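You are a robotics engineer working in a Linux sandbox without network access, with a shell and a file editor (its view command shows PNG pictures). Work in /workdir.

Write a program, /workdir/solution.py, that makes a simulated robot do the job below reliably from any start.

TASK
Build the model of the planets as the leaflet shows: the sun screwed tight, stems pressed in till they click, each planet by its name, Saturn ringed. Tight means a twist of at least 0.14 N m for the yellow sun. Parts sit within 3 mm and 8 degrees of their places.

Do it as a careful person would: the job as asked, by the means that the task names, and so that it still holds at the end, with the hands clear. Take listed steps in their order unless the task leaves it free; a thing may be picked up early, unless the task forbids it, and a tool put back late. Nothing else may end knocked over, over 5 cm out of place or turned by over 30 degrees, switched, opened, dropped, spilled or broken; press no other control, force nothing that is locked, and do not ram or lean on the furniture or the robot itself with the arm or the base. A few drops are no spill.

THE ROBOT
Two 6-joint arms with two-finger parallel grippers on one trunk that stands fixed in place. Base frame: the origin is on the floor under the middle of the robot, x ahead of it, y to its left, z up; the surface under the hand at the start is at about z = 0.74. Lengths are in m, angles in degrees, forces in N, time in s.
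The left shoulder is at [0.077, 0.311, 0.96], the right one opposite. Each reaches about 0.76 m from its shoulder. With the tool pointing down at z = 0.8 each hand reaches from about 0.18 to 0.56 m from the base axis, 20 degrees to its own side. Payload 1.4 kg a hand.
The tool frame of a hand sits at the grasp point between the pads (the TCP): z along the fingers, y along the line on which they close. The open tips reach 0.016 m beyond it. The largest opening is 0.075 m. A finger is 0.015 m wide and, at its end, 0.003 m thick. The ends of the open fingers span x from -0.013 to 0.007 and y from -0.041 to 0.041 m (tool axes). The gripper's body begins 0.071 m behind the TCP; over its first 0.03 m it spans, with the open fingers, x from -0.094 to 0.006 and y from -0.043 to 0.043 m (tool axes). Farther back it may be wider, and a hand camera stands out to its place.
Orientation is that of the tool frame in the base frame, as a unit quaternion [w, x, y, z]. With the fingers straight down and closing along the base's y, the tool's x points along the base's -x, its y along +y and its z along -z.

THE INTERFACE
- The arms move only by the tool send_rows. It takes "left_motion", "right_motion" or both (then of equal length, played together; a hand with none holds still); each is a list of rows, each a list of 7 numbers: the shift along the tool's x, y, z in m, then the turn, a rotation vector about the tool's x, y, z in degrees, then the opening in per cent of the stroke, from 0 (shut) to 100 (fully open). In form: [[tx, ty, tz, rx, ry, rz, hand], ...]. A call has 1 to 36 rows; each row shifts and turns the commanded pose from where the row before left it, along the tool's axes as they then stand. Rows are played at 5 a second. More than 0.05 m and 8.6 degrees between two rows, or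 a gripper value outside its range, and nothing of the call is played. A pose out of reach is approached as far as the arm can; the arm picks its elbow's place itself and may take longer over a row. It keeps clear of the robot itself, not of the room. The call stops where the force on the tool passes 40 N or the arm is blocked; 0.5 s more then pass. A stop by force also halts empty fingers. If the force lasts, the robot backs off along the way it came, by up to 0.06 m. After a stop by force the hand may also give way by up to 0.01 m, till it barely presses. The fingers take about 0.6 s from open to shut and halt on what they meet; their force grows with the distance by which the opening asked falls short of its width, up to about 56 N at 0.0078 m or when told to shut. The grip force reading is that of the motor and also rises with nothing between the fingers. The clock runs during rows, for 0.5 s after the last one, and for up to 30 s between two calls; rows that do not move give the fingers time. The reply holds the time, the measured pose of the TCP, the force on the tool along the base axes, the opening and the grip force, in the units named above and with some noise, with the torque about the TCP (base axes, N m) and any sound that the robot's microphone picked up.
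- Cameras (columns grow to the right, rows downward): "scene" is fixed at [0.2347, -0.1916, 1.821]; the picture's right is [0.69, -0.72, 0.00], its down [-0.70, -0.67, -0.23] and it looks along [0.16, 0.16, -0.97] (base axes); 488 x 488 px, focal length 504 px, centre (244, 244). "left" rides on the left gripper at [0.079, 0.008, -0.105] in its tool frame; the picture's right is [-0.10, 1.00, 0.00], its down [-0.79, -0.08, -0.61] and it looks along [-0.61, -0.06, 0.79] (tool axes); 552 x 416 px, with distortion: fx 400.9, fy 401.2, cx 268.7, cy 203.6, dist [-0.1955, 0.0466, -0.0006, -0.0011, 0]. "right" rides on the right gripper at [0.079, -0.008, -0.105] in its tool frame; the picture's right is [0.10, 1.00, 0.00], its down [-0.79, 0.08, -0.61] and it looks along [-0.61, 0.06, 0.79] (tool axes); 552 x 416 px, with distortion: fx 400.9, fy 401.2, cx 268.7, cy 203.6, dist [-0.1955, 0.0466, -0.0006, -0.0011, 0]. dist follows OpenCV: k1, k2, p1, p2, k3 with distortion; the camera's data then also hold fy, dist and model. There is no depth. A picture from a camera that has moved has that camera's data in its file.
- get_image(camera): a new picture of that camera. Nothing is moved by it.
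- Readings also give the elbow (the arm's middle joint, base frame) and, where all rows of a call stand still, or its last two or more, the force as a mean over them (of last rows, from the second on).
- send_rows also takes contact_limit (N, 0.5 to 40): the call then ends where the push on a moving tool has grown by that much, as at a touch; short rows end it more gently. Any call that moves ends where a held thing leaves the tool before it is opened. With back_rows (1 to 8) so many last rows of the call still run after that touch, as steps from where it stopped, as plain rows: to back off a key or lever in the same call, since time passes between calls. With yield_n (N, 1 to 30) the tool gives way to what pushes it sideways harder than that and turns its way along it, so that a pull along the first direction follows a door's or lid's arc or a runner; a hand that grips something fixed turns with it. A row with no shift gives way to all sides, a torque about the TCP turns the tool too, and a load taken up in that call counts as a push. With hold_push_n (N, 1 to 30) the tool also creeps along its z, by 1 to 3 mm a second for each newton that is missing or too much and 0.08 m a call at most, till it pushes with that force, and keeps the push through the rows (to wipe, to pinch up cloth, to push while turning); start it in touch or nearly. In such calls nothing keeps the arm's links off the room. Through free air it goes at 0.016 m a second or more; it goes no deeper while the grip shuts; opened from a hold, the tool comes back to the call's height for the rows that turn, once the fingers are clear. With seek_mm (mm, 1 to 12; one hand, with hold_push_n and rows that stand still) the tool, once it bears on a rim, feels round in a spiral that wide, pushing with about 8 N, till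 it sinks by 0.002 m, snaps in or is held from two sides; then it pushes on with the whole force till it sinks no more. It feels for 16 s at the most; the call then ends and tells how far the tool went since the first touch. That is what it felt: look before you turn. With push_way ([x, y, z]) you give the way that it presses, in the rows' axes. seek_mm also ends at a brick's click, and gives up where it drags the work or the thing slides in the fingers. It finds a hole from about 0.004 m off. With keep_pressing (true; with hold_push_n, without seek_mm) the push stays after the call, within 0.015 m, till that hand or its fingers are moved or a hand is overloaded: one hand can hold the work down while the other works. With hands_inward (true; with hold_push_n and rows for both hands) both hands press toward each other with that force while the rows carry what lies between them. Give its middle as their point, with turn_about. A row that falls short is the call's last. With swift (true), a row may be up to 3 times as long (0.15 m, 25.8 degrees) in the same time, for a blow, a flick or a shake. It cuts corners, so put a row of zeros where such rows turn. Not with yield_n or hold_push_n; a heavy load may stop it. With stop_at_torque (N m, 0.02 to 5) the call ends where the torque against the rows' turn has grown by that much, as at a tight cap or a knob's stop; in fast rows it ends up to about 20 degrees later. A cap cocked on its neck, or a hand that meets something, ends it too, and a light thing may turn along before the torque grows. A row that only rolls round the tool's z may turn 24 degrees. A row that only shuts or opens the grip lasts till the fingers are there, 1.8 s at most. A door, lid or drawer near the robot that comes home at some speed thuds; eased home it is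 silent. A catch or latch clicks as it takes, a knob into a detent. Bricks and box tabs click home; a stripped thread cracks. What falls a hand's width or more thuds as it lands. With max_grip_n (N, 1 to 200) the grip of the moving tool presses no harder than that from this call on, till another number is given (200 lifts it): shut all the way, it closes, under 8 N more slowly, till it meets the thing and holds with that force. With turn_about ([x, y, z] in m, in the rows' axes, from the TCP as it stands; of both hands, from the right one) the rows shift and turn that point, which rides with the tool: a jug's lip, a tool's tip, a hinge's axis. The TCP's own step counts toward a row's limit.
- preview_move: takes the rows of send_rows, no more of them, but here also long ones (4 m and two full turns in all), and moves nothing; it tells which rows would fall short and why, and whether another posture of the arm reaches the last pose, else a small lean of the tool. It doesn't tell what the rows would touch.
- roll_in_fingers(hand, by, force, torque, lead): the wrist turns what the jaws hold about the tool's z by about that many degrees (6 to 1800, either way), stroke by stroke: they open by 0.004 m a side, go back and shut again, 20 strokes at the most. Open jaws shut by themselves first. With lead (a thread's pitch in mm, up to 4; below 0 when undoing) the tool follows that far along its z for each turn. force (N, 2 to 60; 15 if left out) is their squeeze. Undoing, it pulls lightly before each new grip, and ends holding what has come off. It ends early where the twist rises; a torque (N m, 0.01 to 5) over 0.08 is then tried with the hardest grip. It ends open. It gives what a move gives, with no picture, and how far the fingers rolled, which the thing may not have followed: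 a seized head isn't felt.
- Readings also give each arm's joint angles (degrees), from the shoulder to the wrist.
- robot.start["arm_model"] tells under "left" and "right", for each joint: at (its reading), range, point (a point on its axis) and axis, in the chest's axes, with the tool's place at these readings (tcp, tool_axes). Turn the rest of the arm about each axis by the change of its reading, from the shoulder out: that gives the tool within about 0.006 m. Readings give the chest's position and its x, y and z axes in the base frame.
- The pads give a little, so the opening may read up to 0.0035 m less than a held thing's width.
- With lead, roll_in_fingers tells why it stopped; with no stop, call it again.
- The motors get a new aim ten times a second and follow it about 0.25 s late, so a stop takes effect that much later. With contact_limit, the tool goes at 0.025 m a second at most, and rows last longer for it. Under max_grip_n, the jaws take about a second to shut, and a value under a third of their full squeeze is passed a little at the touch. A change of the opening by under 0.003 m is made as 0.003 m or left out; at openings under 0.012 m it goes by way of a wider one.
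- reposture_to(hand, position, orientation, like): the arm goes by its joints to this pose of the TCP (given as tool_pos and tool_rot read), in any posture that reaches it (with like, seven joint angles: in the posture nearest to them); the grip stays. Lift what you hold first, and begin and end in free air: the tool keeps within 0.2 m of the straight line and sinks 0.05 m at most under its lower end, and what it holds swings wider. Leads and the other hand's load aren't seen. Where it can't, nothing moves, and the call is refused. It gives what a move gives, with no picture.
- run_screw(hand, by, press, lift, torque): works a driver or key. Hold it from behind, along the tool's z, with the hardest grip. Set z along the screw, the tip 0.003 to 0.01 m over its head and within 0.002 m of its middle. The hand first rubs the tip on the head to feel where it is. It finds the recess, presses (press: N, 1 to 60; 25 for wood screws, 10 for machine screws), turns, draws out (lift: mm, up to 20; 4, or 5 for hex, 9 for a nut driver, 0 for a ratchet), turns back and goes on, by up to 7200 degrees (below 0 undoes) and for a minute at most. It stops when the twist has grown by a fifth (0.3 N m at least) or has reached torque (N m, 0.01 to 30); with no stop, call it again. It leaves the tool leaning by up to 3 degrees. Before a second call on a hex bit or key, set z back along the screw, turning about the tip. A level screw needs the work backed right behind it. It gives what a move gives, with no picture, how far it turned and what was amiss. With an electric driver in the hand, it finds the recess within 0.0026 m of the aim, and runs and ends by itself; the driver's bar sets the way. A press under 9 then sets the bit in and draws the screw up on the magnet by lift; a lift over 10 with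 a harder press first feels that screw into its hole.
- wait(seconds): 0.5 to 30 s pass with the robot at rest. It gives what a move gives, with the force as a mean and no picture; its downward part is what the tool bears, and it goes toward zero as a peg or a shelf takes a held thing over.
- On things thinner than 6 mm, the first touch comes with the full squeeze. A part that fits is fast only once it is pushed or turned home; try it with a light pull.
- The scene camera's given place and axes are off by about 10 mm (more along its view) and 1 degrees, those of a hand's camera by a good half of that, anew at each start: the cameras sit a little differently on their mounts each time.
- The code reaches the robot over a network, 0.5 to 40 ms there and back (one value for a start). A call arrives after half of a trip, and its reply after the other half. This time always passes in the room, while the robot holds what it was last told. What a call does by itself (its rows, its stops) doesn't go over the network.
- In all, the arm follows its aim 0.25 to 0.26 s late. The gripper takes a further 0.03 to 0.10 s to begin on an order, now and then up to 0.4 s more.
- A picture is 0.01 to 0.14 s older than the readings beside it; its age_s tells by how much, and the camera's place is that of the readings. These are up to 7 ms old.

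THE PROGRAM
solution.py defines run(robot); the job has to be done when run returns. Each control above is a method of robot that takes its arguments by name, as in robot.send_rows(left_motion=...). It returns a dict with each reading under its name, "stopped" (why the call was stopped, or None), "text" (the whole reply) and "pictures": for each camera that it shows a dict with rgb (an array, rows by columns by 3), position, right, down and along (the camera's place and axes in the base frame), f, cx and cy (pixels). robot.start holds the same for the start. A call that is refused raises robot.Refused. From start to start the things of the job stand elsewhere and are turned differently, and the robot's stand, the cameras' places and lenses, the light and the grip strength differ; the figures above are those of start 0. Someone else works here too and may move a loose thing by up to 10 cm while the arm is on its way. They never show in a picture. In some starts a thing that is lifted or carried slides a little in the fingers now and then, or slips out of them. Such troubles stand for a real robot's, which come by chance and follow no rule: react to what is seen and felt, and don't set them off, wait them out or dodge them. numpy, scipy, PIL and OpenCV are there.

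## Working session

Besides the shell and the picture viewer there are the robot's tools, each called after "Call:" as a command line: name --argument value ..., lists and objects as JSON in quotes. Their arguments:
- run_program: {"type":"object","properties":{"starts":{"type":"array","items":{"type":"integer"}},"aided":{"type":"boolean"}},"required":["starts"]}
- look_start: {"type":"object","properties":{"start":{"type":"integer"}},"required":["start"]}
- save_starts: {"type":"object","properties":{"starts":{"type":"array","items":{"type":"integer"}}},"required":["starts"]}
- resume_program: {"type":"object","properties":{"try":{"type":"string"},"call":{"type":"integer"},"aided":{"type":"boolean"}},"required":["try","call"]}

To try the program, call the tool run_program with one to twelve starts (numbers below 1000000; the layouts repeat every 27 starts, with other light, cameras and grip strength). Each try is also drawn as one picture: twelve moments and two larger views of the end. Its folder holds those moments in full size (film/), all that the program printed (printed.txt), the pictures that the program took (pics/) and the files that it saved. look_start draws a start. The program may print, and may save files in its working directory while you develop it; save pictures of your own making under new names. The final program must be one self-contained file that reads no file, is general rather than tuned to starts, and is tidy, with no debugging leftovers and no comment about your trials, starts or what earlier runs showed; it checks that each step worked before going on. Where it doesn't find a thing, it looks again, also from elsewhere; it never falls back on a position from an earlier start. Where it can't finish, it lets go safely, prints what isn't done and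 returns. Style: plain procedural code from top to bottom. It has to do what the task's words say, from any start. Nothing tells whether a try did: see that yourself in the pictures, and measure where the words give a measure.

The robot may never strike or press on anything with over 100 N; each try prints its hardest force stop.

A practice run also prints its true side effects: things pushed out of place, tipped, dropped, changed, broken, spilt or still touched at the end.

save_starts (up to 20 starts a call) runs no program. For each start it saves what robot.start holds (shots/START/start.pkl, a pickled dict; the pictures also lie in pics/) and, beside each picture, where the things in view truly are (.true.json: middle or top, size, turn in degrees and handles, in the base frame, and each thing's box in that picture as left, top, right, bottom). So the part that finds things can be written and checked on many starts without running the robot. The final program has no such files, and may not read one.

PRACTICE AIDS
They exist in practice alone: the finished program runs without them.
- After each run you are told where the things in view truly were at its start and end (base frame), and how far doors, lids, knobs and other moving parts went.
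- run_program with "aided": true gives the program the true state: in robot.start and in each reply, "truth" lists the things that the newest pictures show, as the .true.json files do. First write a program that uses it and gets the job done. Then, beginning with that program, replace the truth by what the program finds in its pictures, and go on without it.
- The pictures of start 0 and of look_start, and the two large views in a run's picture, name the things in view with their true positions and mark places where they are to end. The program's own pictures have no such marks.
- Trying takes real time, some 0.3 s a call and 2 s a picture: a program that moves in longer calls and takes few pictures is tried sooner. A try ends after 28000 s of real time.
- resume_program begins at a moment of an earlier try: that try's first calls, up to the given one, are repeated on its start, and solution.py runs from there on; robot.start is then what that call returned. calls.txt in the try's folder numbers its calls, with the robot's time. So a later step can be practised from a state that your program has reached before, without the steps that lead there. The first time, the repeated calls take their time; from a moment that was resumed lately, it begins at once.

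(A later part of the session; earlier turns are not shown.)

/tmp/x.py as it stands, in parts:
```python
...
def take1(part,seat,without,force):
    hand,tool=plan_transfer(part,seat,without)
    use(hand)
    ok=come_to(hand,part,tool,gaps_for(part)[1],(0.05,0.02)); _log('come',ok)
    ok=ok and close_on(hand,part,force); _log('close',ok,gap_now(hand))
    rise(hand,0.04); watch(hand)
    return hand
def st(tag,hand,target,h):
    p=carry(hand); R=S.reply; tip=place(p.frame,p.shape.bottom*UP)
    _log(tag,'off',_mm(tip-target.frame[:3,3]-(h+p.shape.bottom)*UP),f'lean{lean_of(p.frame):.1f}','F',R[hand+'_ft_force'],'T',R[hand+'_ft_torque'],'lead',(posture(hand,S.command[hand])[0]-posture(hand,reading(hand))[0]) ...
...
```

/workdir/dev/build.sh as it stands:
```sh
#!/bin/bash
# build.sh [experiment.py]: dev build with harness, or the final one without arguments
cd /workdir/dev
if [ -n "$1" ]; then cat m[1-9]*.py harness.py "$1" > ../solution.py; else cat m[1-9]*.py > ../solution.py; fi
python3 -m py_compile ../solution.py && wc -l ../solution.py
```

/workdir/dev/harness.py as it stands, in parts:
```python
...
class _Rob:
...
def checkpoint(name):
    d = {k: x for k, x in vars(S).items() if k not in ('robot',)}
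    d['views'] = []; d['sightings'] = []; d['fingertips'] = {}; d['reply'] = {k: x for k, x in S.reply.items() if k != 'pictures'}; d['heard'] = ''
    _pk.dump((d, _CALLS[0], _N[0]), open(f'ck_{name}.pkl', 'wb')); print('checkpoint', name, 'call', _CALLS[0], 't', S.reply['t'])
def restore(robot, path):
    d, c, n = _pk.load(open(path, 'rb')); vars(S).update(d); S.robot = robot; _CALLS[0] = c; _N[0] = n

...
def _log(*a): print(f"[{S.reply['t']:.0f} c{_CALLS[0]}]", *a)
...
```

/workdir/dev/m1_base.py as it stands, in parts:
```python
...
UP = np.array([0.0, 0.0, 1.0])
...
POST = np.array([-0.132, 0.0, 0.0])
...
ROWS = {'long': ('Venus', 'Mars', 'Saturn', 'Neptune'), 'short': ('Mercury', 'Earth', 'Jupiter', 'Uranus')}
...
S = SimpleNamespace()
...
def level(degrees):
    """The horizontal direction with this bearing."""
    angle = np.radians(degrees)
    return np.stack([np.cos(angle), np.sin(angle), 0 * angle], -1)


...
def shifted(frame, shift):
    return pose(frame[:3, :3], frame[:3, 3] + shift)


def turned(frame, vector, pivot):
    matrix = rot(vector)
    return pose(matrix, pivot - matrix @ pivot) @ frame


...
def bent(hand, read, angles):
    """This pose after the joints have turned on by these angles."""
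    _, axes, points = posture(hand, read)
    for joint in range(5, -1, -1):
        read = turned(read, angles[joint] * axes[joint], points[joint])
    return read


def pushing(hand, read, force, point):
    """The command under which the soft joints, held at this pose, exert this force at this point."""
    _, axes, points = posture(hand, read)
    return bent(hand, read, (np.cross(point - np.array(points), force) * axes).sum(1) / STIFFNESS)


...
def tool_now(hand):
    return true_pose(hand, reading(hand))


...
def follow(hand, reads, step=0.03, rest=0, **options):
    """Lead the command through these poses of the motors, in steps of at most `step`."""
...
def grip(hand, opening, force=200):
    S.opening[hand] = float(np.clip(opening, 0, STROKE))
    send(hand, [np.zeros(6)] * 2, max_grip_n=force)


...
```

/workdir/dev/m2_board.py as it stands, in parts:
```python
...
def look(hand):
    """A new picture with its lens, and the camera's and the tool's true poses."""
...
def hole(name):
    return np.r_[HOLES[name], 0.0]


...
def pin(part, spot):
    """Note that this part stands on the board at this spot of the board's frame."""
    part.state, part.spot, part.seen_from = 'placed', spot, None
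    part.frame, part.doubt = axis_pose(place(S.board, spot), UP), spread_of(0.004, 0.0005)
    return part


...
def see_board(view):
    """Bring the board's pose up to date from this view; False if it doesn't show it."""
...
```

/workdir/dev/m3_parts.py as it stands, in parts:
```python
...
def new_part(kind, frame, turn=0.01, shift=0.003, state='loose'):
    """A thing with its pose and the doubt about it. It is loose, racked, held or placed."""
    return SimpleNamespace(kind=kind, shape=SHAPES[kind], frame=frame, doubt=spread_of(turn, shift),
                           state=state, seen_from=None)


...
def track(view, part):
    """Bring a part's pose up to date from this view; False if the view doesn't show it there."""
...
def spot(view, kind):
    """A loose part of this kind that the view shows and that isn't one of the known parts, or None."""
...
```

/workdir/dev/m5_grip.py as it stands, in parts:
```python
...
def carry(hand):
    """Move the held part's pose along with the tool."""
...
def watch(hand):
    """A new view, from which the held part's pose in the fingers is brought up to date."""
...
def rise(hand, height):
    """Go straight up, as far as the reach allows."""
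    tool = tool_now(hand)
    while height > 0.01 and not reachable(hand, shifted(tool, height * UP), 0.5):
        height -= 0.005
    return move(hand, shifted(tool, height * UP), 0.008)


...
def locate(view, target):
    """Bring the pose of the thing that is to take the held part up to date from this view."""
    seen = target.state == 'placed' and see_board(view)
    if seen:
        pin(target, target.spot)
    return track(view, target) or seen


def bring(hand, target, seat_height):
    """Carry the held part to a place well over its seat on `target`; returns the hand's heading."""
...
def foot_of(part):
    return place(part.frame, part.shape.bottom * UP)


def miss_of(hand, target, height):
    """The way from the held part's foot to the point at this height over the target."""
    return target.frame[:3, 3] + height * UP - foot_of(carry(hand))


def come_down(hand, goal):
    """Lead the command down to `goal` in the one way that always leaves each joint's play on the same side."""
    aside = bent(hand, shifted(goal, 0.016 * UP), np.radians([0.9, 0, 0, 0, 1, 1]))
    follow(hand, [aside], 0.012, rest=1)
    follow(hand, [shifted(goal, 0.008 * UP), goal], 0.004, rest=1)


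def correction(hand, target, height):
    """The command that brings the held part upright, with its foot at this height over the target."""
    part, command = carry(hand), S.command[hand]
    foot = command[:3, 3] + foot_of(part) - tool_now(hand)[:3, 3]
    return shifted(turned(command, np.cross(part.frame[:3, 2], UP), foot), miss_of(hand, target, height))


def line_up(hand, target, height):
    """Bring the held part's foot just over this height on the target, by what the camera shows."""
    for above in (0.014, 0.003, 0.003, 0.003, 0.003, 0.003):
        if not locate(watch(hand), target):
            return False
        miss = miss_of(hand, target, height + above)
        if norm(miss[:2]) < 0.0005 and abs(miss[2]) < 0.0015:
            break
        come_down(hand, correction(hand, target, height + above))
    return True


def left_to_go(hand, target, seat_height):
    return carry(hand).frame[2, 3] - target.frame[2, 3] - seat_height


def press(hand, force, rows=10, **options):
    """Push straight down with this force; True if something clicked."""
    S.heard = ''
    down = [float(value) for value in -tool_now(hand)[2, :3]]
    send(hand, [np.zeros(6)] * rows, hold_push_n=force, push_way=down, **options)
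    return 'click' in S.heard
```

```bash
cd /workdir/dev
python3 - <<'E'
s=open('m5_grip.py').read()
i=s.index("def come_down(")
s=s[:i]+'''def correction(hand, target, height):
    """The command that brings the held part upright, with its foot at this height over the target."""
    part, command = carry(hand), S.command[hand]
    foot = command[:3, 3] + foot_of(part) - tool_now(hand)[:3, 3]
    return shifted(turned(command, np.cross(part.frame[:3, 2], UP), foot), miss_of(hand, target, height))


def line_up(hand, target, heights):
    """Bring the held part's foot down over the target, in stages, by what the camera shows."""
    for height in heights:
        if not locate(watch(hand), target):
            return False
        follow(hand, [correction(hand, target, height)], 0.004, rest=1)
    return True


def push(hand, base, force, sway=0.0):
    """From the command `base`, press the held part straight down with this force,
    while the wrist sways in a spiral that widens to so many degrees and closes again."""
    foot = base[:3, 3] + foot_of(carry(hand)) - tool_now(hand)[:3, 3]
    command = pushing(hand, base, -force * UP, foot)
    widths = np.interp(np.arange(34), [0, 28, 33], [0.3 * sway, sway, 0])[:34 if sway else 0]
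    swaying = [bent(hand, command, np.radians(width * np.r_[0, 0, 0, level(50 * index)[:2] * [1, 1.4], 0]))
               for index, width in enumerate(widths)]
    return follow(hand, [command] + swaying, 0.012 if sway else 0.006, rest=1)


'''
open('m5_grip.py','w').write(s)
E
cat > x8.py <<'E'
def try_fit(hand,target,rim,err):
    part=S.held[hand]; h=-part.shape.bottom+rim
    def s(tag): st(tag,hand,target,h)
    real=target.spot.copy(); pin(target,real+err)
    def loc():
        v=watch(hand); see_board(v); pin(target,target.spot)
    global locate
    keep=locate; locate=lambda v,t:(see_board(v),pin(t,t.spot))[0]
    line_up(hand,target,(rim+0.016,rim+0.007,rim+0.0025,rim-0.001)); locate=keep; pin(target,real)
    loc(); s('touch'); base=S.command[hand]
    push(hand,base,2.5); s('push2.5')
    for sway in (0.7,1.3,2.0):
        if miss_of(hand,target,rim)[2]>0.002: break
        push(hand,base,2.5,sway); loc(); s(f'sway{sway}')
    if miss_of(hand,target,rim)[2]<0.002: _log('NOT IN'); push(hand,base,0); return False
    S.heard=''
    for f in (6,10,14,18,22,26,30):
        b=shifted(base,-min(miss_of(hand,target,rim)[2],0.008)*UP); push(hand,b,f); s(f'push{f}')
        if 'click' in S.heard: break
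    loc(); s('pressed'); push(hand,b,0); s('relaxed')
    return True
def run(robot):
    restore(_Rob(robot),'/workdir/runs/019_start3/ck_end.pkl')
    sun=[p for p in S.parts if p.kind=='sun'][0]; pin(sun,POST+0.0556*UP); rise('left',0.06)
    for name,err in zip(ROWS['long'][:3],([0,0,0],[0.002,0,0],[0,0.002,0])):
        stem=[p for p in S.parts if p.kind=='long' and p.state=='racked'][0]
        target=pin(new_part('hole',np.eye(4)),hole(name))
        hand=take1(stem,target.frame[:3,3],[],200)
        bring(hand,target,0); checkpoint(name+'_over')
        if not try_fit(hand,target,0,np.array(err)): break
        S.held[hand]=None; grip(hand,0.03); pin(stem,hole(name)); S.placed[name]=stem; rise(hand,0.04); v=look(hand); see_board(v); track(v,stem)
        checkpoint(name)
E
cat xlib.py x8.py > /tmp/x.py; ./build.sh /tmp/x.py
```

```text
1736 ../solution.py
```

Call:
resume_program --try "019_start3" --call 441

```text
start 3: the program ran to its end; ended at 782 s after 79 calls; force stops 0; side effects: sm stem3 is still touched; picture: runs/021_start3/film.png
truly, at the start (base frame, m): planet board middle [0.515, 0.083, 0.77], turned -84.0 degrees; grey planet middle [0.513, -0.276, 0.754], turned -89.0 degrees; cream planet middle [0.447, -0.197, 0.757], turned -89.0 degrees; blue planet middle [0.581, -0.274, 0.757], turned -89.0 degrees; red planet middle [0.512, -0.196, 0.755], turned -89.0 degrees; orange planet middle [0.652, -0.193, 0.766], turned -89.0 degrees; planet ring middle [0.632, 0.41, 0.755], turned -90.0 degrees; beige planet middle [0.653, -0.273, 0.762], turned -89.0 degrees; teal planet middle [0.448, -0.277, 0.76], turned -89.0 degrees; purple planet middle [0.58, -0.194, 0.759], turned -89.0 degrees; short silver stem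 middle [0.391, 0.317, 0.749], turned 156.0 degrees; long gold stem middle [0.435, 0.4, 0.786], turned -90.0 degrees; short silver stem middle [0.48, 0.33, 0.771], turned -90.0 degrees; long gold stem middle [0.48, 0.4, 0.786], turned -90.0 degrees; short silver stem middle [0.525, 0.33, 0.771], turned -90.0 degrees; long gold stem middle [0.525, 0.4, 0.786], turned -90.0 degrees
truly, at the end (base frame, m): planet board middle [0.399, 0.041, 0.77], turned -47.0 degrees; grey planet middle [0.513, -0.276, 0.754], turned -89.0 degrees; cream planet middle [0.447, -0.197, 0.757], turned -89.0 degrees; blue planet middle [0.581, -0.274, 0.757], turned -89.0 degrees; red planet middle [0.512, -0.196, 0.755], turned -89.0 degrees; orange planet middle [0.652, -0.193, 0.766], turned -89.0 degrees; planet ring middle [0.632, 0.41, 0.755], turned -90.0 degrees; beige planet middle [0.653, -0.273, 0.762], turned -89.0 degrees; teal planet middle [0.448, -0.277, 0.76], turned -89.0 degrees; purple planet middle [0.58, -0.194, 0.759], turned -89.0 degrees; short silver stem middle [0.39, 0.317, 0.749], turned 175.0 degrees; long gold stem middle [0.395, 0.112, 0.79], turned -132.0 degrees; short silver stem middle [0.48, 0.33, 0.771], turned -90.0 degrees; long gold stem middle [0.432, 0.069, 0.8], turned -135.0 degrees; long gold stem middle [0.525, 0.4, 0.786], turned -90.0 degrees; yellow sun middle [0.309, 0.138, 0.817], turned -125.0 degrees
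  []
[726 c482] l {'max_grip_n': 200} stop: None F [1.8, -1.9, 0.0] gap 0.0297 tool [392.7 105.7 816.6] tilt5.4 cmd-read [-3. -0.2 -2.8] []
[727 c484] v101 long/placed ok q0.81 s1.00 at[396.9 104.2 761.5] d[ 0.2 -0.1 0.1] lean0.1 intool[-0.  0.6 90.5]
checkpoint Venus call 484 t 727.3
[734 c487] travel l [487.6 390.8 861.7] head12 tilt5 room22
[734 c488] v102 long/racked ok q0.83 s1.00 at[492.2 392.8 757.4] d[-1.2 1. -0.3] lean1.1 intool[ 2.1  2.1 102.8]
[736 c491] v103 long/racked ok q0.83 s1.00 at[491.2 393.4 755.4] d[1. 0.8 1.9] lean1.1 intool[ 3.9 1.5 76.5]
[741 c497] come True
[742 c498] l {'max_grip_n': 200} stop: None F [-0.2, 1.1, -0.8] gap 0.0106 tool [488.1 392.1 810.5] tilt4.9 cmd-read [1.5 1.7 4.4] []
[743 c499] close True 0.0106
[744 c501] v104 long/held ok q0.71 s0.48 at[491.7 394.5 795.4] d[-0.2 -0.4 -2.3] lean1.6 intool[ 1.4 0.2 52.8]
[750 c503] travel l [430.6 66.1 859.3] head-32 tilt6 room24
checkpoint Mars_over call 503 t 750.3
[750 c504] v105 long/held ok q0.76 s0.47 at[431.5 64.2 802.9] d[-0.1 -0.1 -0.2] lean0.3 intool[ 1.3 0. 52.5]
[752 c506] v106 long/held ok q0.82 s0.47 at[436.6 56.2 790.4] d[-0.1 -0. -0.1] lean0.6 intool[ 1.2 -0. 52.4]
[754 c508] v107 long/held ok q0.82 s0.47 at[433.9 59.3 777.7] d[ 0. -0. -0.1] lean0.2 intool[ 1.2 -0. 52.3]
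[755 c510] v108 long/held ok q0.77 s0.46 at[433.5 60.4 773.7] d[ 0. -0. -0.1] lean0.2 intool[ 1.2 -0. 52.2]
[756 c512] v109 long/held ok q0.77 s0.46 at[434.2 61.3 772.5] d[ 0. -0.1 -0.2] lean0.3 intool[ 1.2 -0.1 52.1]
[756 c512] touch off [-0.3 -2.1 0.6] lean0.3 F [-1.4, 0.6, -0.4] T [-0.02, 0.08, 0.03] lead [-0.   0.7  0.2 -0.5  0.2 -0.1]  []
[757 c513] push2.5 off [ 0.8 -2.6 -1.6] lean0.2 F [1.1, -1.2, 2.9] T [-0.04, -0.06, 0.03] lead [-0.1  1.6 -0.2  0.1  0.1 -0.1]  []
[765 c515] v110 long/held ok q0.79 s0.46 at[435.4 61.5 770.5] d[ 0.  0. -0.2] lean0.4 intool[ 1.3 -0.1 51.9]
[765 c515] sway0.7 off [ 1. -2.5 -1. ] lean0.4 F [-2.7, 1.7, 1.2] T [-0.03, -0.03, 0.0] lead [ 0.2  1.4  0.1 -0.2  0.4  0.1]  []
[773 c517] v111 long/held ok q0.79 s0.46 at[434.8 60.6 770.5] d[ 0. -0.1 -0.1] lean0.5 intool[ 1.3 -0.2 51.8]
[773 c517] sway1.3 off [ 0.7 -3.2 -1.1] lean0.5 F [-3.4, 1.2, 2.1] T [0.05, -0.03, -0.02] lead [ 0.   1.6 -0.2  0.   0.4 -0. ]  []
[781 c519] v112 long/held ok q0.66 s0.46 at[433.8 60. 770.6] d[ 0.1 -0. -0.1] lean0.8 intool[ 1.4 -0.2 51.7]
[781 c519] sway2.0 off [-0.5 -3.5 -1. ] lean0.8 F [-0.4, 0.7, 2.2] T [-0.05, 0.03, 0.01] lead [ 0.1  1.4  0.2 -0.4  0.8  0.3]  []
[781 c519] NOT IN
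```

```bash
cd /workdir; d=$(ls -d runs/* | tail -1); echo $d; cat $d/printed.txt | sed 's/ T \[[^]]*\] lead \[[^]]*\]//' | cut -c1-170 | head -70
```

```text
runs/021_start3
[675 c443] travel l [442.6 392.4 861.7] head14 tilt5 room30
[675 c444] v90 long/racked ok q0.85 s1.00 at[445.9 394.7 757.1] d[-0.  1.5 -0.1] lean1.0 intool[ 7.  4.7 107.3]
[677 c446] v91 long/racked ok q0.80 s1.00 at[445.3 395.1 758.5] d[ 0.4 0.5 -1.4] lean1.0 intool[ 3.4 2.5 74.2]
[682 c452] come True
[683 c453] l {'max_grip_n': 200} stop: None F [-1.1, -0.6, -0.2] gap 0.0108 tool [442.3 393.4 814.9] tilt4.9 cmd-read [ 1.2 -0.5 3. ] []
[684 c454] close True 0.0108
[685 c456] v92 long/held ok q0.78 s0.51 at[442.4 394.6 792.8] d[-0.1 -0.5 -0.9] lean1.4 intool[ 1.4 0. 55.6]
[691 c458] travel l [393.4 107.9 861.5] head-30 tilt5 room31
checkpoint Venus_over call 458 t 691.0
[691 c459] v93 long/held ok q0.80 s0.49 at[396.4 106.8 806.2] d[-0.3 -0.1 0. ] lean0.1 intool[ 1.1 -0.1 55.6]
[693 c461] v94 long/held ok q0.85 s0.48 at[397.8 102. 786.2] d[-0.1 -0.  0.1] lean0.3 intool[ 1. -0.1 55.8]
[694 c463] v95 long/held ok q0.70 s0.50 at[395.1 102.8 777. ] d[-0.1 -0.1 0.2] lean0.5 intool[ 1. -0.2 56. ]
[695 c465] v96 long/held ok q0.72 s0.50 at[396.7 101.6 774.6] d[-0.1 -0.1 0.1] lean0.5 intool[ 0.9 -0.3 56. ]
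[696 c467] v97 long/held ok q0.65 s0.50 at[395.1 102.7 770.6] d[-0. 0. -0.] lean0.2 intool[ 0.8 -0.3 56. ]
[696 c467] touch off [-1.7 -1.5 -0.7] lean0.2 F [2.3, -1.9, 1.1]  []
[698 c468] push2.5 off [-1.6 -1.4 -0.9] lean0.1 F [0.5, 0.0, 3.1]  []
[705 c470] v98 long/held ok q0.68 s0.50 at[396.2 103.5 770.4] d[-0.1 -0.1 0. ] lean0.1 intool[ 0.8 -0.4 56. ]
[705 c470] sway0.7 off [-1.6 -1.5 -0.7] lean0.1 F [0.2, -0.5, 3.2]  []
[713 c472] v99 long/held ok q0.75 s0.50 at[396.5 104. 765.8] d[-0. -0.  0.1] lean0.4 intool[ 0.7 -0.4 56.1]
[713 c472] sway1.3 off [-0.6 -0. -5.9] lean0.4 F [0.0, -0.5, 0.9]  []
[714 c473] push6 off [ -0.2  0.2 -10.1] lean0.4 F [1.2, -0.8, 5.5]  []
[716 c474] push10 off [ -0.5  0.2 -10.6] lean0.4 F [-1.9, 1.0, 9.7]  []
[717 c475] push14 off [ -0.2  0.9 -10.8] lean0.4 F [0.2, -0.4, 14.2]  []
[718 c476] push18 off [ -0.4  0.4 -12.1] lean0.5 F [-0.8, -0.2, 17.2]  ['heard: snap']
[719 c477] push22 off [ -0.4  0.5 -12.4] lean0.5 F [-1.1, 0.4, 20.5]  []
[720 c478] push26 off [ -0.6  1.2 -12.9] lean0.5 F [1.2, -1.1, 25.8]  []
[721 c479] push30 off [ -2.1  2.7 -14.1] lean0.7 F [0.2, -0.6, 27.7]  []
[721 c480] v100 long/held ok q0.74 s0.50 at[395. 106.6 757.5] d[ 0. -0.1 0. ] lean0.7 intool[ 0.8 -0.5 56.2]
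[721 c480] pressed off [ 0.5 -0.2 -10.9] lean0.7 F [0.2, -0.6, 27.7]  []
[724 c481] relaxed off [ 2.6 -3.8 -7.6] lean0.4 F [1.8, -1.4, -1.0]  []
[726 c482] l {'max_grip_n': 200} stop: None F [1.8, -1.9, 0.0] gap 0.0297 tool [392.7 105.7 816.6] tilt5.4 cmd-read [-3. -0.2 -2.8] []
[727 c484] v101 long/placed ok q0.81 s1.00 at[396.9 104.2 761.5] d[ 0.2 -0.1 0.1] lean0.1 intool[-0.  0.6 90.5]
checkpoint Venus call 484 t 727.3
[734 c487] travel l [487.6 390.8 861.7] head12 tilt5 room22
[734 c488] v102 long/racked ok q0.83 s1.00 at[492.2 392.8 757.4] d[-1.2 1. -0.3] lean1.1 intool[ 2.1  2.1 102.8]
[736 c491] v103 long/racked ok q0.83 s1.00 at[491.2 393.4 755.4] d[1. 0.8 1.9] lean1.1 intool[ 3.9 1.5 76.5]
[741 c497] come True
[742 c498] l {'max_grip_n': 200} stop: None F [-0.2, 1.1, -0.8] gap 0.0106 tool [488.1 392.1 810.5] tilt4.9 cmd-read [1.5 1.7 4.4] []
[743 c499] close True 0.0106
[744 c501] v104 long/held ok q0.71 s0.48 at[491.7 394.5 795.4] d[-0.2 -0.4 -2.3] lean1.6 intool[ 1.4 0.2 52.8]
[750 c503] travel l [430.6 66.1 859.3] head-32 tilt6 room24
checkpoint Mars_over call 503 t 750.3
[750 c504] v105 long/held ok q0.76 s0.47 at[431.5 64.2 802.9] d[-0.1 -0.1 -0.2] lean0.3 intool[ 1.3 0. 52.5]
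[752 c506] v106 long/held ok q0.82 s0.47 at[436.6 56.2 790.4] d[-0.1 -0. -0.1] lean0.6 intool[ 1.2 -0. 52.4]
[754 c508] v107 long/held ok q0.82 s0.47 at[433.9 59.3 777.7] d[ 0. -0. -0.1] lean0.2 intool[ 1.2 -0. 52.3]
[755 c510] v108 long/held ok q0.77 s0.46 at[433.5 60.4 773.7] d[ 0. -0. -0.1] lean0.2 intool[ 1.2 -0. 52.2]
[756 c512] v109 long/held ok q0.77 s0.46 at[434.2 61.3 772.5] d[ 0. -0.1 -0.2] lean0.3 intool[ 1.2 -0.1 52.1]
[756 c512] touch off [-0.3 -2.1 0.6] lean0.3 F [-1.4, 0.6, -0.4]  []
[757 c513] push2.5 off [ 0.8 -2.6 -1.6] lean0.2 F [1.1, -1.2, 2.9]  []
[765 c515] v110 long/held ok q0.79 s0.46 at[435.4 61.5 770.5] d[ 0.  0. -0.2] lean0.4 intool[ 1.3 -0.1 51.9]
[765 c515] sway0.7 off [ 1. -2.5 -1. ] lean0.4 F [-2.7, 1.7, 1.2]  []
[773 c517] v111 long/held ok q0.79 s0.46 at[434.8 60.6 770.5] d[ 0. -0.1 -0.1] lean0.5 intool[ 1.3 -0.2 51.8]
[773 c517] sway1.3 off [ 0.7 -3.2 -1.1] lean0.5 F [-3.4, 1.2, 2.1]  []
[781 c519] v112 long/held ok q0.66 s0.46 at[433.8 60. 770.6] d[ 0.1 -0. -0.1] lean0.8 intool[ 1.4 -0.2 51.7]
[781 c519] sway2.0 off [-0.5 -3.5 -1. ] lean0.8 F [-0.4, 0.7, 2.2]  []
[781 c519] NOT IN
```

```bash
cd /workdir/dev; ls -la; cat build.sh; cat m1_base.py
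```

```text
total 216
drwxr-xr-x 3 agent agent  4096 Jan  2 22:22 .
drwxr-xr-x 9 agent agent  4096 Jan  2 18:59 ..
drwxr-xr-x 2 agent agent  4096 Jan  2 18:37 __pycache__
-rw-r--r-- 1 agent agent  5827 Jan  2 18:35 ba0.py
-rw-r--r-- 1 agent agent  2259 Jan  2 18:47 ba1.py
-rwxr-xr-x 1 agent agent   287 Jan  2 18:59 build.sh
-rw-r--r-- 1 agent agent  2208 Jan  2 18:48 cal.py
-rw-r--r-- 1 agent agent  1868 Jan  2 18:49 cal2.py
-rw-r--r-- 1 agent agent  1004 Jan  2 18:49 cal3.py
-rw-r--r-- 1 agent agent   722 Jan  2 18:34 cam.py
-rw-r--r-- 1 agent agent   634 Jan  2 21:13 crop.py
-rw-r--r-- 1 agent agent  3417 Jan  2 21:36 harness.py
-rw-r--r-- 1 agent agent  1742 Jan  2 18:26 kin.py
-rw-r--r-- 1 agent agent 14032 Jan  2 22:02 m1_base.py
-rw-r--r-- 1 agent agent 18979 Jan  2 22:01 m2_board.py
-rw-r--r-- 1 agent agent 15340 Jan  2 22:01 m3_parts.py
-rw-r--r-- 1 agent agent  8372 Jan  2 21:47 m4_table.py
-rw-r--r-- 1 agent agent  9831 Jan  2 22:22 m5_grip.py
-rw-r--r-- 1 agent agent  4177 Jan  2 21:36 m6_drag.py
-rw-r--r-- 1 agent agent  1724 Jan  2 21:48 m8_begin.py
-rw-r--r-- 1 agent agent   575 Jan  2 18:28 mont.py
-rw-r--r-- 1 agent agent  2624 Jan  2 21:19 off.py
-rw-r--r-- 1 agent agent  5072 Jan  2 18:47 trk.py
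-rw-r--r-- 1 agent agent   727 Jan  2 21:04 vm.py
-rw-r--r-- 1 agent agent   354 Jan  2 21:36 x1.py
-rw-r--r-- 1 agent agent  1428 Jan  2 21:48 x2.py
-rw-r--r-- 1 agent agent  1028 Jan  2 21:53 x3.py
-rw-r--r-- 1 agent agent   673 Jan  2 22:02 x4.py
-rw-r--r-- 1 agent agent   442 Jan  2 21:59 x5.py
-rw-r--r-- 1 agent agent  1764 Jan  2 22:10 x6.py
-rw-r--r-- 1 agent agent  1133 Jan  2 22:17 x7.py
-rw-r--r-- 1 agent agent  1719 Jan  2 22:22 x8.py
-rw-r--r-- 1 agent agent   745 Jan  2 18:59 x_survey.py
-rw-r--r-- 1 agent agent  1648 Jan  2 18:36 xbase.py
-rw-r--r-- 1 agent agent  1838 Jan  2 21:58 xlib.py
#!/bin/bash
# build.sh [experiment.py]: dev build with harness, or the final one without arguments
cd /workdir/dev
if [ -n "$1" ]; then cat m[1-9]*.py harness.py "$1" > ../solution.py; else cat m[1-9]*.py > ../solution.py; fi
python3 -m py_compile ../solution.py && wc -l ../solution.py
"""Build the model of the planets as its leaflet shows.

The hands first calibrate themselves on the printed board, and draw the board into
reach by its post. Then follow the leaflet's steps: the sun, the long stems, the short
stems, the planets of the long stems, Saturn's ring, the planets of the short stems.
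Every part is measured in the hand cameras before it is taken, in the fingers, and in
its place. Lengths are in metres, poses are 4 x 4 matrices in the base frame.
"""
from itertools import product
from types import SimpleNamespace

import cv2
import numpy as np
from scipy import ndimage

# ------------------------------------------------------------------ the robot

HANDS = ('left', 'right')
SIDE = {'left': 1, 'right': -1}
STROKE = 0.075
UPPER_ARM, FOREARM, WRIST, ELBOW_BEND = 0.264, 0.2522, 0.0738, 13.76
WRIST_IN_TOOL = np.array([-0.044, 0.0, -0.166])
JOINT_LOW = np.array([-148.0, -88, 18, -88, 2, -118])
JOINT_HIGH = np.array([173.0, 118, 175, 88, 178, 118])
STIFFNESS = np.array([80.0, 80, 80, 10, 10, 10])
UP = np.array([0.0, 0.0, 1.0])
TABLE = 0.740
TRAVEL_HEIGHT = 0.925

# Spread of an arm's errors: joint zeros, place and lean of its base, link lengths,
# turn and shift of its camera.
ERROR_SPREAD = np.repeat([0.04, 0.008, 0.01, 0.003, 0.008, 0.006], [6, 3, 3, 3, 3, 3])

# -------------------------------------------------------------------- the kit

BOARD_TOP = 0.762
BOARD_HALF = np.array([0.17, 0.08])
POST = np.array([-0.132, 0.0, 0.0])
POST_SHOULDER = 0.030
HOLES = {
    'Mercury': (-0.078, -0.040), 'Venus': (-0.055, 0.045),
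    'Earth': (-0.026, -0.040), 'Mars': (0.0, 0.045),
    'Jupiter': (0.040, -0.040), 'Saturn': (0.070, 0.045),
    'Uranus': (0.115, -0.040), 'Neptune': (0.142, 0.045),
}
HOLE_RIM = 0.00575
ROWS = {'long': ('Venus', 'Mars', 'Saturn', 'Neptune'), 'short': ('Mercury', 'Earth', 'Jupiter', 'Uranus')}
STEM_BODY = {'long': 0.060, 'short': 0.030}

# Radius, depth of the flat bottom under the middle, and tint of each ball. A tint is
# log(red / green) and log(blue / green), less those of the table, and their tolerances.
BALLS = {
    'sun': (0.027, 0.025, (0.0, -1.1, 0.25, 0.7)),
    'Mercury': (0.0095, 0.0075, (-0.17, 0.23, 0.11, 0.11)),
    'Venus': (0.0125, 0.0105, (-0.15, 0.05, 0.12, 0.15)),
    'Earth': (0.013, 0.011, (-0.85, 0.62, 0.4, 0.25)),
    'Mars': (0.0105, 0.0085, (0.7, -0.02, 0.35, 0.25)),
    'Jupiter': (0.022, 0.021, (0.18, -0.25, 0.2, 0.2)),
    'Saturn': (0.018, 0.017, (-0.03, -0.17, 0.11, 0.14)),
    'Uranus': (0.0155, 0.0145, (-0.9, 0.22, 0.45, 0.15)),
    'Neptune': (0.015, 0.014, (0.13, 1.07, 0.25, 0.45)),
}
TINTS = {'wood': (0, 0, 0.08, 0.1), 'tray': (-0.2, 0.29, 0.1, 0.13), 'ring': (-0.14, 0.1, 0.12, 0.16),
         'long': (0.03, -0.43, 0.18, 0.3), 'short': (-0.16, 0.22, 0.12, 0.16)}

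# The tray of the stems, in its own frame.
TRAY_FLOOR, TRAY_RIM, RACK_TOP = 0.745, 0.751, 0.757
TRAY_HALF = np.array([0.135, 0.085])
RACKS = {'long': 0.03, 'short': -0.04}
RACK_HOLES = (-0.105, -0.06, -0.015, 0.03)
RING_SEAT, SUN_SEAT = np.array([0.092, 0.04]), np.array([0.095, -0.047])

S = SimpleNamespace()


class Failed(Exception):
    """A step could not be done."""


class Slipped(Failed):
    """A part has left the fingers."""


# ------------------------------------------------------------------- geometry

def rot(vector):
    return cv2.Rodrigues(np.asarray(vector, float))[0]


def rotvec(matrix):
    axis = np.array([matrix[2, 1] - matrix[1, 2], matrix[0, 2] - matrix[2, 0],
                     matrix[1, 0] - matrix[0, 1]]) / 2
    return axis / max(norm(axis), 1e-12) * np.arctan2(norm(axis), (np.trace(matrix[:3, :3]) - 1) / 2)


def norm(vector):
    return np.linalg.norm(vector, axis=-1)


def unit(vector):
    return vector / np.maximum(norm(vector), 1e-12)[..., None]


def wrap(degrees):
    return (degrees + 180) % 360 - 180


def bearing(vector):
    return np.degrees(np.arctan2(vector[1], vector[0]))


def level(degrees):
    """The horizontal direction with this bearing."""
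    angle = np.radians(degrees)
    return np.stack([np.cos(angle), np.sin(angle), 0 * angle], -1)


def pose(matrix, point):
    result = np.eye(4)
    result[:3, :3], result[:3, 3] = matrix, point
    return result


def inverse(frame):
    return pose(frame[:3, :3].T, -frame[:3, :3].T @ frame[:3, 3])


def place(frame, points):
    return np.asarray(points) @ frame[:3, :3].T + frame[:3, 3]


def shifted(frame, shift):
    return pose(frame[:3, :3], frame[:3, 3] + shift)


def turned(frame, vector, pivot):
    matrix = rot(vector)
    return pose(matrix, pivot - matrix @ pivot) @ frame


def flat_pose(x, y, yaw, height=BOARD_TOP):
    """The frame of something that lies flat at this place."""
    return pose(rot(np.radians(yaw) * UP), [x, y, height])


def axis_pose(point, axis):
    """A frame at `point` with its z along `axis`."""
    normal = np.cross(UP, axis)
    return pose(rot(unit(normal + [1e-12, 0, 0]) * np.arctan2(norm(normal), axis[2])), point)


def lean_of(frame):
    return np.degrees(np.arccos(np.clip(frame[2, 2], -1, 1)))


def tool_pose(point, heading, tilt, held=(0, 0, 0)):
    """The tool with its point `held` at `point`, its camera looking along `heading`
    and its fingers leaning that way by `tilt`."""
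    matrix = rot(np.radians(heading) * UP) @ rot([0, np.pi - np.radians(tilt), 0])
    return pose(matrix, point - matrix @ np.asarray(held))


def heading_of(tool):
    return wrap(bearing(tool[:3, 1]) - 90)


def tilt_of(tool):
    return np.degrees(np.arctan2(-tool[2, 0], -tool[2, 2]))


def solve(residuals, start, spread, scale=np.inf, steps=3):
    """Robust least squares for unknowns that lie within `spread` of zero.
    Returns them, their residuals and their covariance."""
    x = np.array(start, float)
    for _ in range(steps):
        now = residuals(x)
        slope = np.array([(residuals(x + 1e-6 * e) - now) * 1e6 for e in np.eye(len(x))]).T
        weight = 1 / (1 + (now / scale) ** 2)
        normal = slope.T @ (slope * weight[:, None]) + np.diag(1 / spread ** 2)
        x -= np.linalg.solve(normal, slope.T @ (weight * now) + x / spread ** 2)
    return x, residuals(x), np.linalg.inv(normal)


# ----------------------------------------------------------------- kinematics

def shoulder(hand):
    return np.array([0.06, 0.3 * SIDE[hand], 0.96])


def radial(hand, point):
    return bearing(point - shoulder(hand))


def posture(hand, tool):
    """Joint angles, joint axes and points on these axes; the elbow is straight
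    where the pose is out of reach."""
    base, x_axis, z_axis = shoulder(hand), tool[:3, 0], tool[:3, 2]
    wrist = place(tool, WRIST_IN_TOOL)
    yaw = radial(hand, wrist)
    out, across = level(yaw), level(yaw + 90)
    pitch = np.arctan2(z_axis @ out, z_axis[2]) % (2 * np.pi)
    neck = wrist - WRIST * (np.sin(pitch) * out + np.cos(pitch) * UP)
    top = base + 0.02 * out
    span = neck - top
    cosine = (span @ span - UPPER_ARM ** 2 - FOREARM ** 2) / (2 * UPPER_ARM * FOREARM)
    bend = np.arccos(np.clip(cosine, -1, 1))
    lift = np.arctan2(span @ out, span[2]) - np.arctan2(
        FOREARM * np.sin(bend), UPPER_ARM + FOREARM * np.cos(bend))
    elbow = top + UPPER_ARM * (np.sin(lift) * out + np.cos(lift) * UP)
    pivot = np.cos(pitch) * out - np.sin(pitch) * UP
    swing = np.arcsin(np.clip(z_axis @ across, -1, 1))
    roll = np.arctan2(-pivot @ tool[:3, 1], pivot @ x_axis)
    angles = np.degrees([0, lift, bend, pitch - lift - bend, SIDE[hand] * swing, -SIDE[hand] * roll])
    angles += [-SIDE[hand] * yaw, 0, ELBOW_BEND - 100 * max(cosine - 1, 0), -ELBOW_BEND, 90, 0]
    return angles, (UP, across, across, across, pivot, z_axis), (base, top, elbow, neck, wrist, wrist)


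def true_pose(hand, read, errors=None):
    """Where the tool truly is when the motors read this pose."""
    errors = S.errors[hand] if errors is None else errors
    _, axes, points = posture(hand, read)
    links = np.array([unit(points[2] - points[1]), unit(points[3] - points[2]), axes[1]])
    tool = shifted(read, errors[12:15] @ links)
    for joint in range(5, -1, -1):
        tool = turned(tool, errors[joint] * axes[joint], points[joint])
    return shifted(turned(tool, errors[9:12], points[0]), errors[6:9])


def read_pose(hand, tool):
    """What the motors must read for the tool to be truly at this pose."""
    read = tool
    for _ in range(4):
        read = read @ inverse(true_pose(hand, read)) @ tool
    return read


def joint_room(hand, read):
    """Degrees that are left to the nearest joint limit."""
    angles = posture(hand, read)[0]
    return min((angles - JOINT_LOW).min(), (JOINT_HIGH - angles).min())


def reachable(hand, tool, room=2.0):
    return joint_room(hand, tool) > -25 and joint_room(hand, read_pose(hand, tool)) > room


def bent(hand, read, angles):
    """This pose after the joints have turned on by these angles."""
    _, axes, points = posture(hand, read)
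    for joint in range(5, -1, -1):
        read = turned(read, angles[joint] * axes[joint], points[joint])
    return read


def pushing(hand, read, force, point):
    """The command under which the soft joints, held at this pose, exert this force at this point."""
    _, axes, points = posture(hand, read)
    return bent(hand, read, (np.cross(point - np.array(points), force) * axes).sum(1) / STIFFNESS)


def camera_mount(hand, errors):
    return S.mount[hand] @ pose(rot(errors[15:18]), errors[18:21])


# --------------------------------------------------------------------- motion

def reading(hand):
    w, *axis = S.reply[hand + '_tool_rot']
    vector = unit(np.array(axis)) * 2 * np.arctan2(norm(np.array(axis)), w)
    return pose(rot(vector), S.reply[hand + '_tool_pos'])


def tool_now(hand):
    return true_pose(hand, reading(hand))


def gap_now(hand):
    return S.reply[hand + '_finger_gap']


def send(hand, rows, **options):
    """Play rows of shifts and turns at the present opening; True if all were played."""
    opening = 100 * S.opening[hand] / STROKE
    rows = [[float(value) for value in row] + [opening] for row in rows]
    for first in range(0, len(rows), 36):
        S.reply = S.robot.send_rows(**{hand + '_motion': rows[first:first + 36]}, **options)
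        S.heard += S.reply['text'].lower()
        if S.reply['stopped']:
            S.command[hand] = reading(hand)
            return False
    return True


def follow(hand, reads, step=0.03, rest=0, **options):
    """Lead the command through these poses of the motors, in steps of at most `step`."""
    rows, last = [], S.command[hand]
    for goal in reads:
        shift, turn = goal[:3, 3] - last[:3, 3], rotvec(last[:3, :3].T @ goal[:3, :3])
        count = 1 + int(max(norm(shift) / step, np.degrees(norm(turn)) / 7))
        for index in range(count):
            axes = last[:3, :3] @ rot(turn * index / count)
            rows.append(np.r_[axes.T @ shift, np.degrees(turn)] / count)
        last = goal
    S.command[hand] = last
    return send(hand, rows + [np.zeros(6)] * rest, **options)


def nudge(hand, shift, step=0.01, **options):
    return follow(hand, [shifted(S.command[hand], np.asarray(shift))], step, **options)


def move(hand, tool, step=0.02, **options):
    """Go straight from where the tool is to this pose."""
    goal, now = read_pose(hand, tool), reading(hand)
    if norm(now[:3, 3] - S.command[hand][:3, 3]) > 0.004:
        S.command[hand] = now
    return follow(hand, [goal], step, **options)


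def settle(hand, tool, within=0.0005, tries=5):
    """Correct for sag and friction till the tool is at this pose."""
    goal = read_pose(hand, tool)
    for _ in range(tries):
        now, command = reading(hand), S.command[hand]
        shift, turn = goal[:3, 3] - now[:3, 3], rotvec(goal[:3, :3] @ now[:3, :3].T)
        if norm(shift) < within and np.degrees(norm(turn)) < 1.0:
            return
        if not follow(hand, [shifted(turned(command, turn, command[:3, 3]), shift)], 0.01):
            return


def swing_path(hand, start, goal):
    """Poses between two, on an arc round the shoulder, so that they stay in reach."""
    def polar(tool):
        yaw = radial(hand, tool[:3, 3])
        return np.array([yaw, norm((tool[:3, 3] - shoulder(hand))[:2]), tool[2, 3],
                         wrap(heading_of(tool) - yaw), tilt_of(tool)])
    first, last = polar(start), polar(goal)
    count = 1 + int(np.max(np.abs(last - first) / [3.2, 0.028, 0.028, 4.5, 5]))
    path = []
    for yaw, radius, height, roll, tilt in np.linspace(first, last, count + 1)[1:-1]:
        point = shoulder(hand) + radius * level(yaw)
        path.append(tool_pose(np.r_[point[:2], height], yaw + roll, tilt))
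    return path + [goal]


def raised(hand, tool, height):
    """This pose at the given height or over it, drawn in as far as the reach asks."""
    tool = shifted(tool, max(height - tool[2, 3], 0) * UP)
    inward = -level(radial(hand, tool[:3, 3]))
    for back in np.arange(0, 0.15, 0.005):
        if reachable(hand, shifted(tool, back * inward), 0.5):
            return shifted(tool, back * inward)
    return tool


def travel(hand, tool, height=TRAVEL_HEIGHT):
    """Go up, over everything, and down to this pose."""
    if norm(reading(hand)[:3, 3] - S.command[hand][:3, 3]) > 0.004:
        S.command[hand] = reading(hand)
    path = [raised(hand, tool_now(hand), height)]
    path += swing_path(hand, path[0], raised(hand, tool, height)) + [tool]
    if not follow(hand, [read_pose(hand, stop) for stop in path], 0.04, rest=1):
        raise Failed(f'the {hand} arm was stopped on its way: {S.reply["stopped"]}')
    settle(hand, tool, 0.005, 2)


def grip(hand, opening, force=200):
    S.opening[hand] = float(np.clip(opening, 0, STROKE))
    send(hand, [np.zeros(6)] * 2, max_grip_n=force)


def park(hand):
    rest = np.array([0.27, 0.46 * SIDE[hand], 0.95])
    if norm(tool_now(hand)[:3, 3] - rest) > 0.03:
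        travel(hand, tool_pose(rest, 15 * SIDE[hand], 5))


def use(hand):
    """Make room for this hand."""
    park('right' if hand == 'left' else 'left')
```

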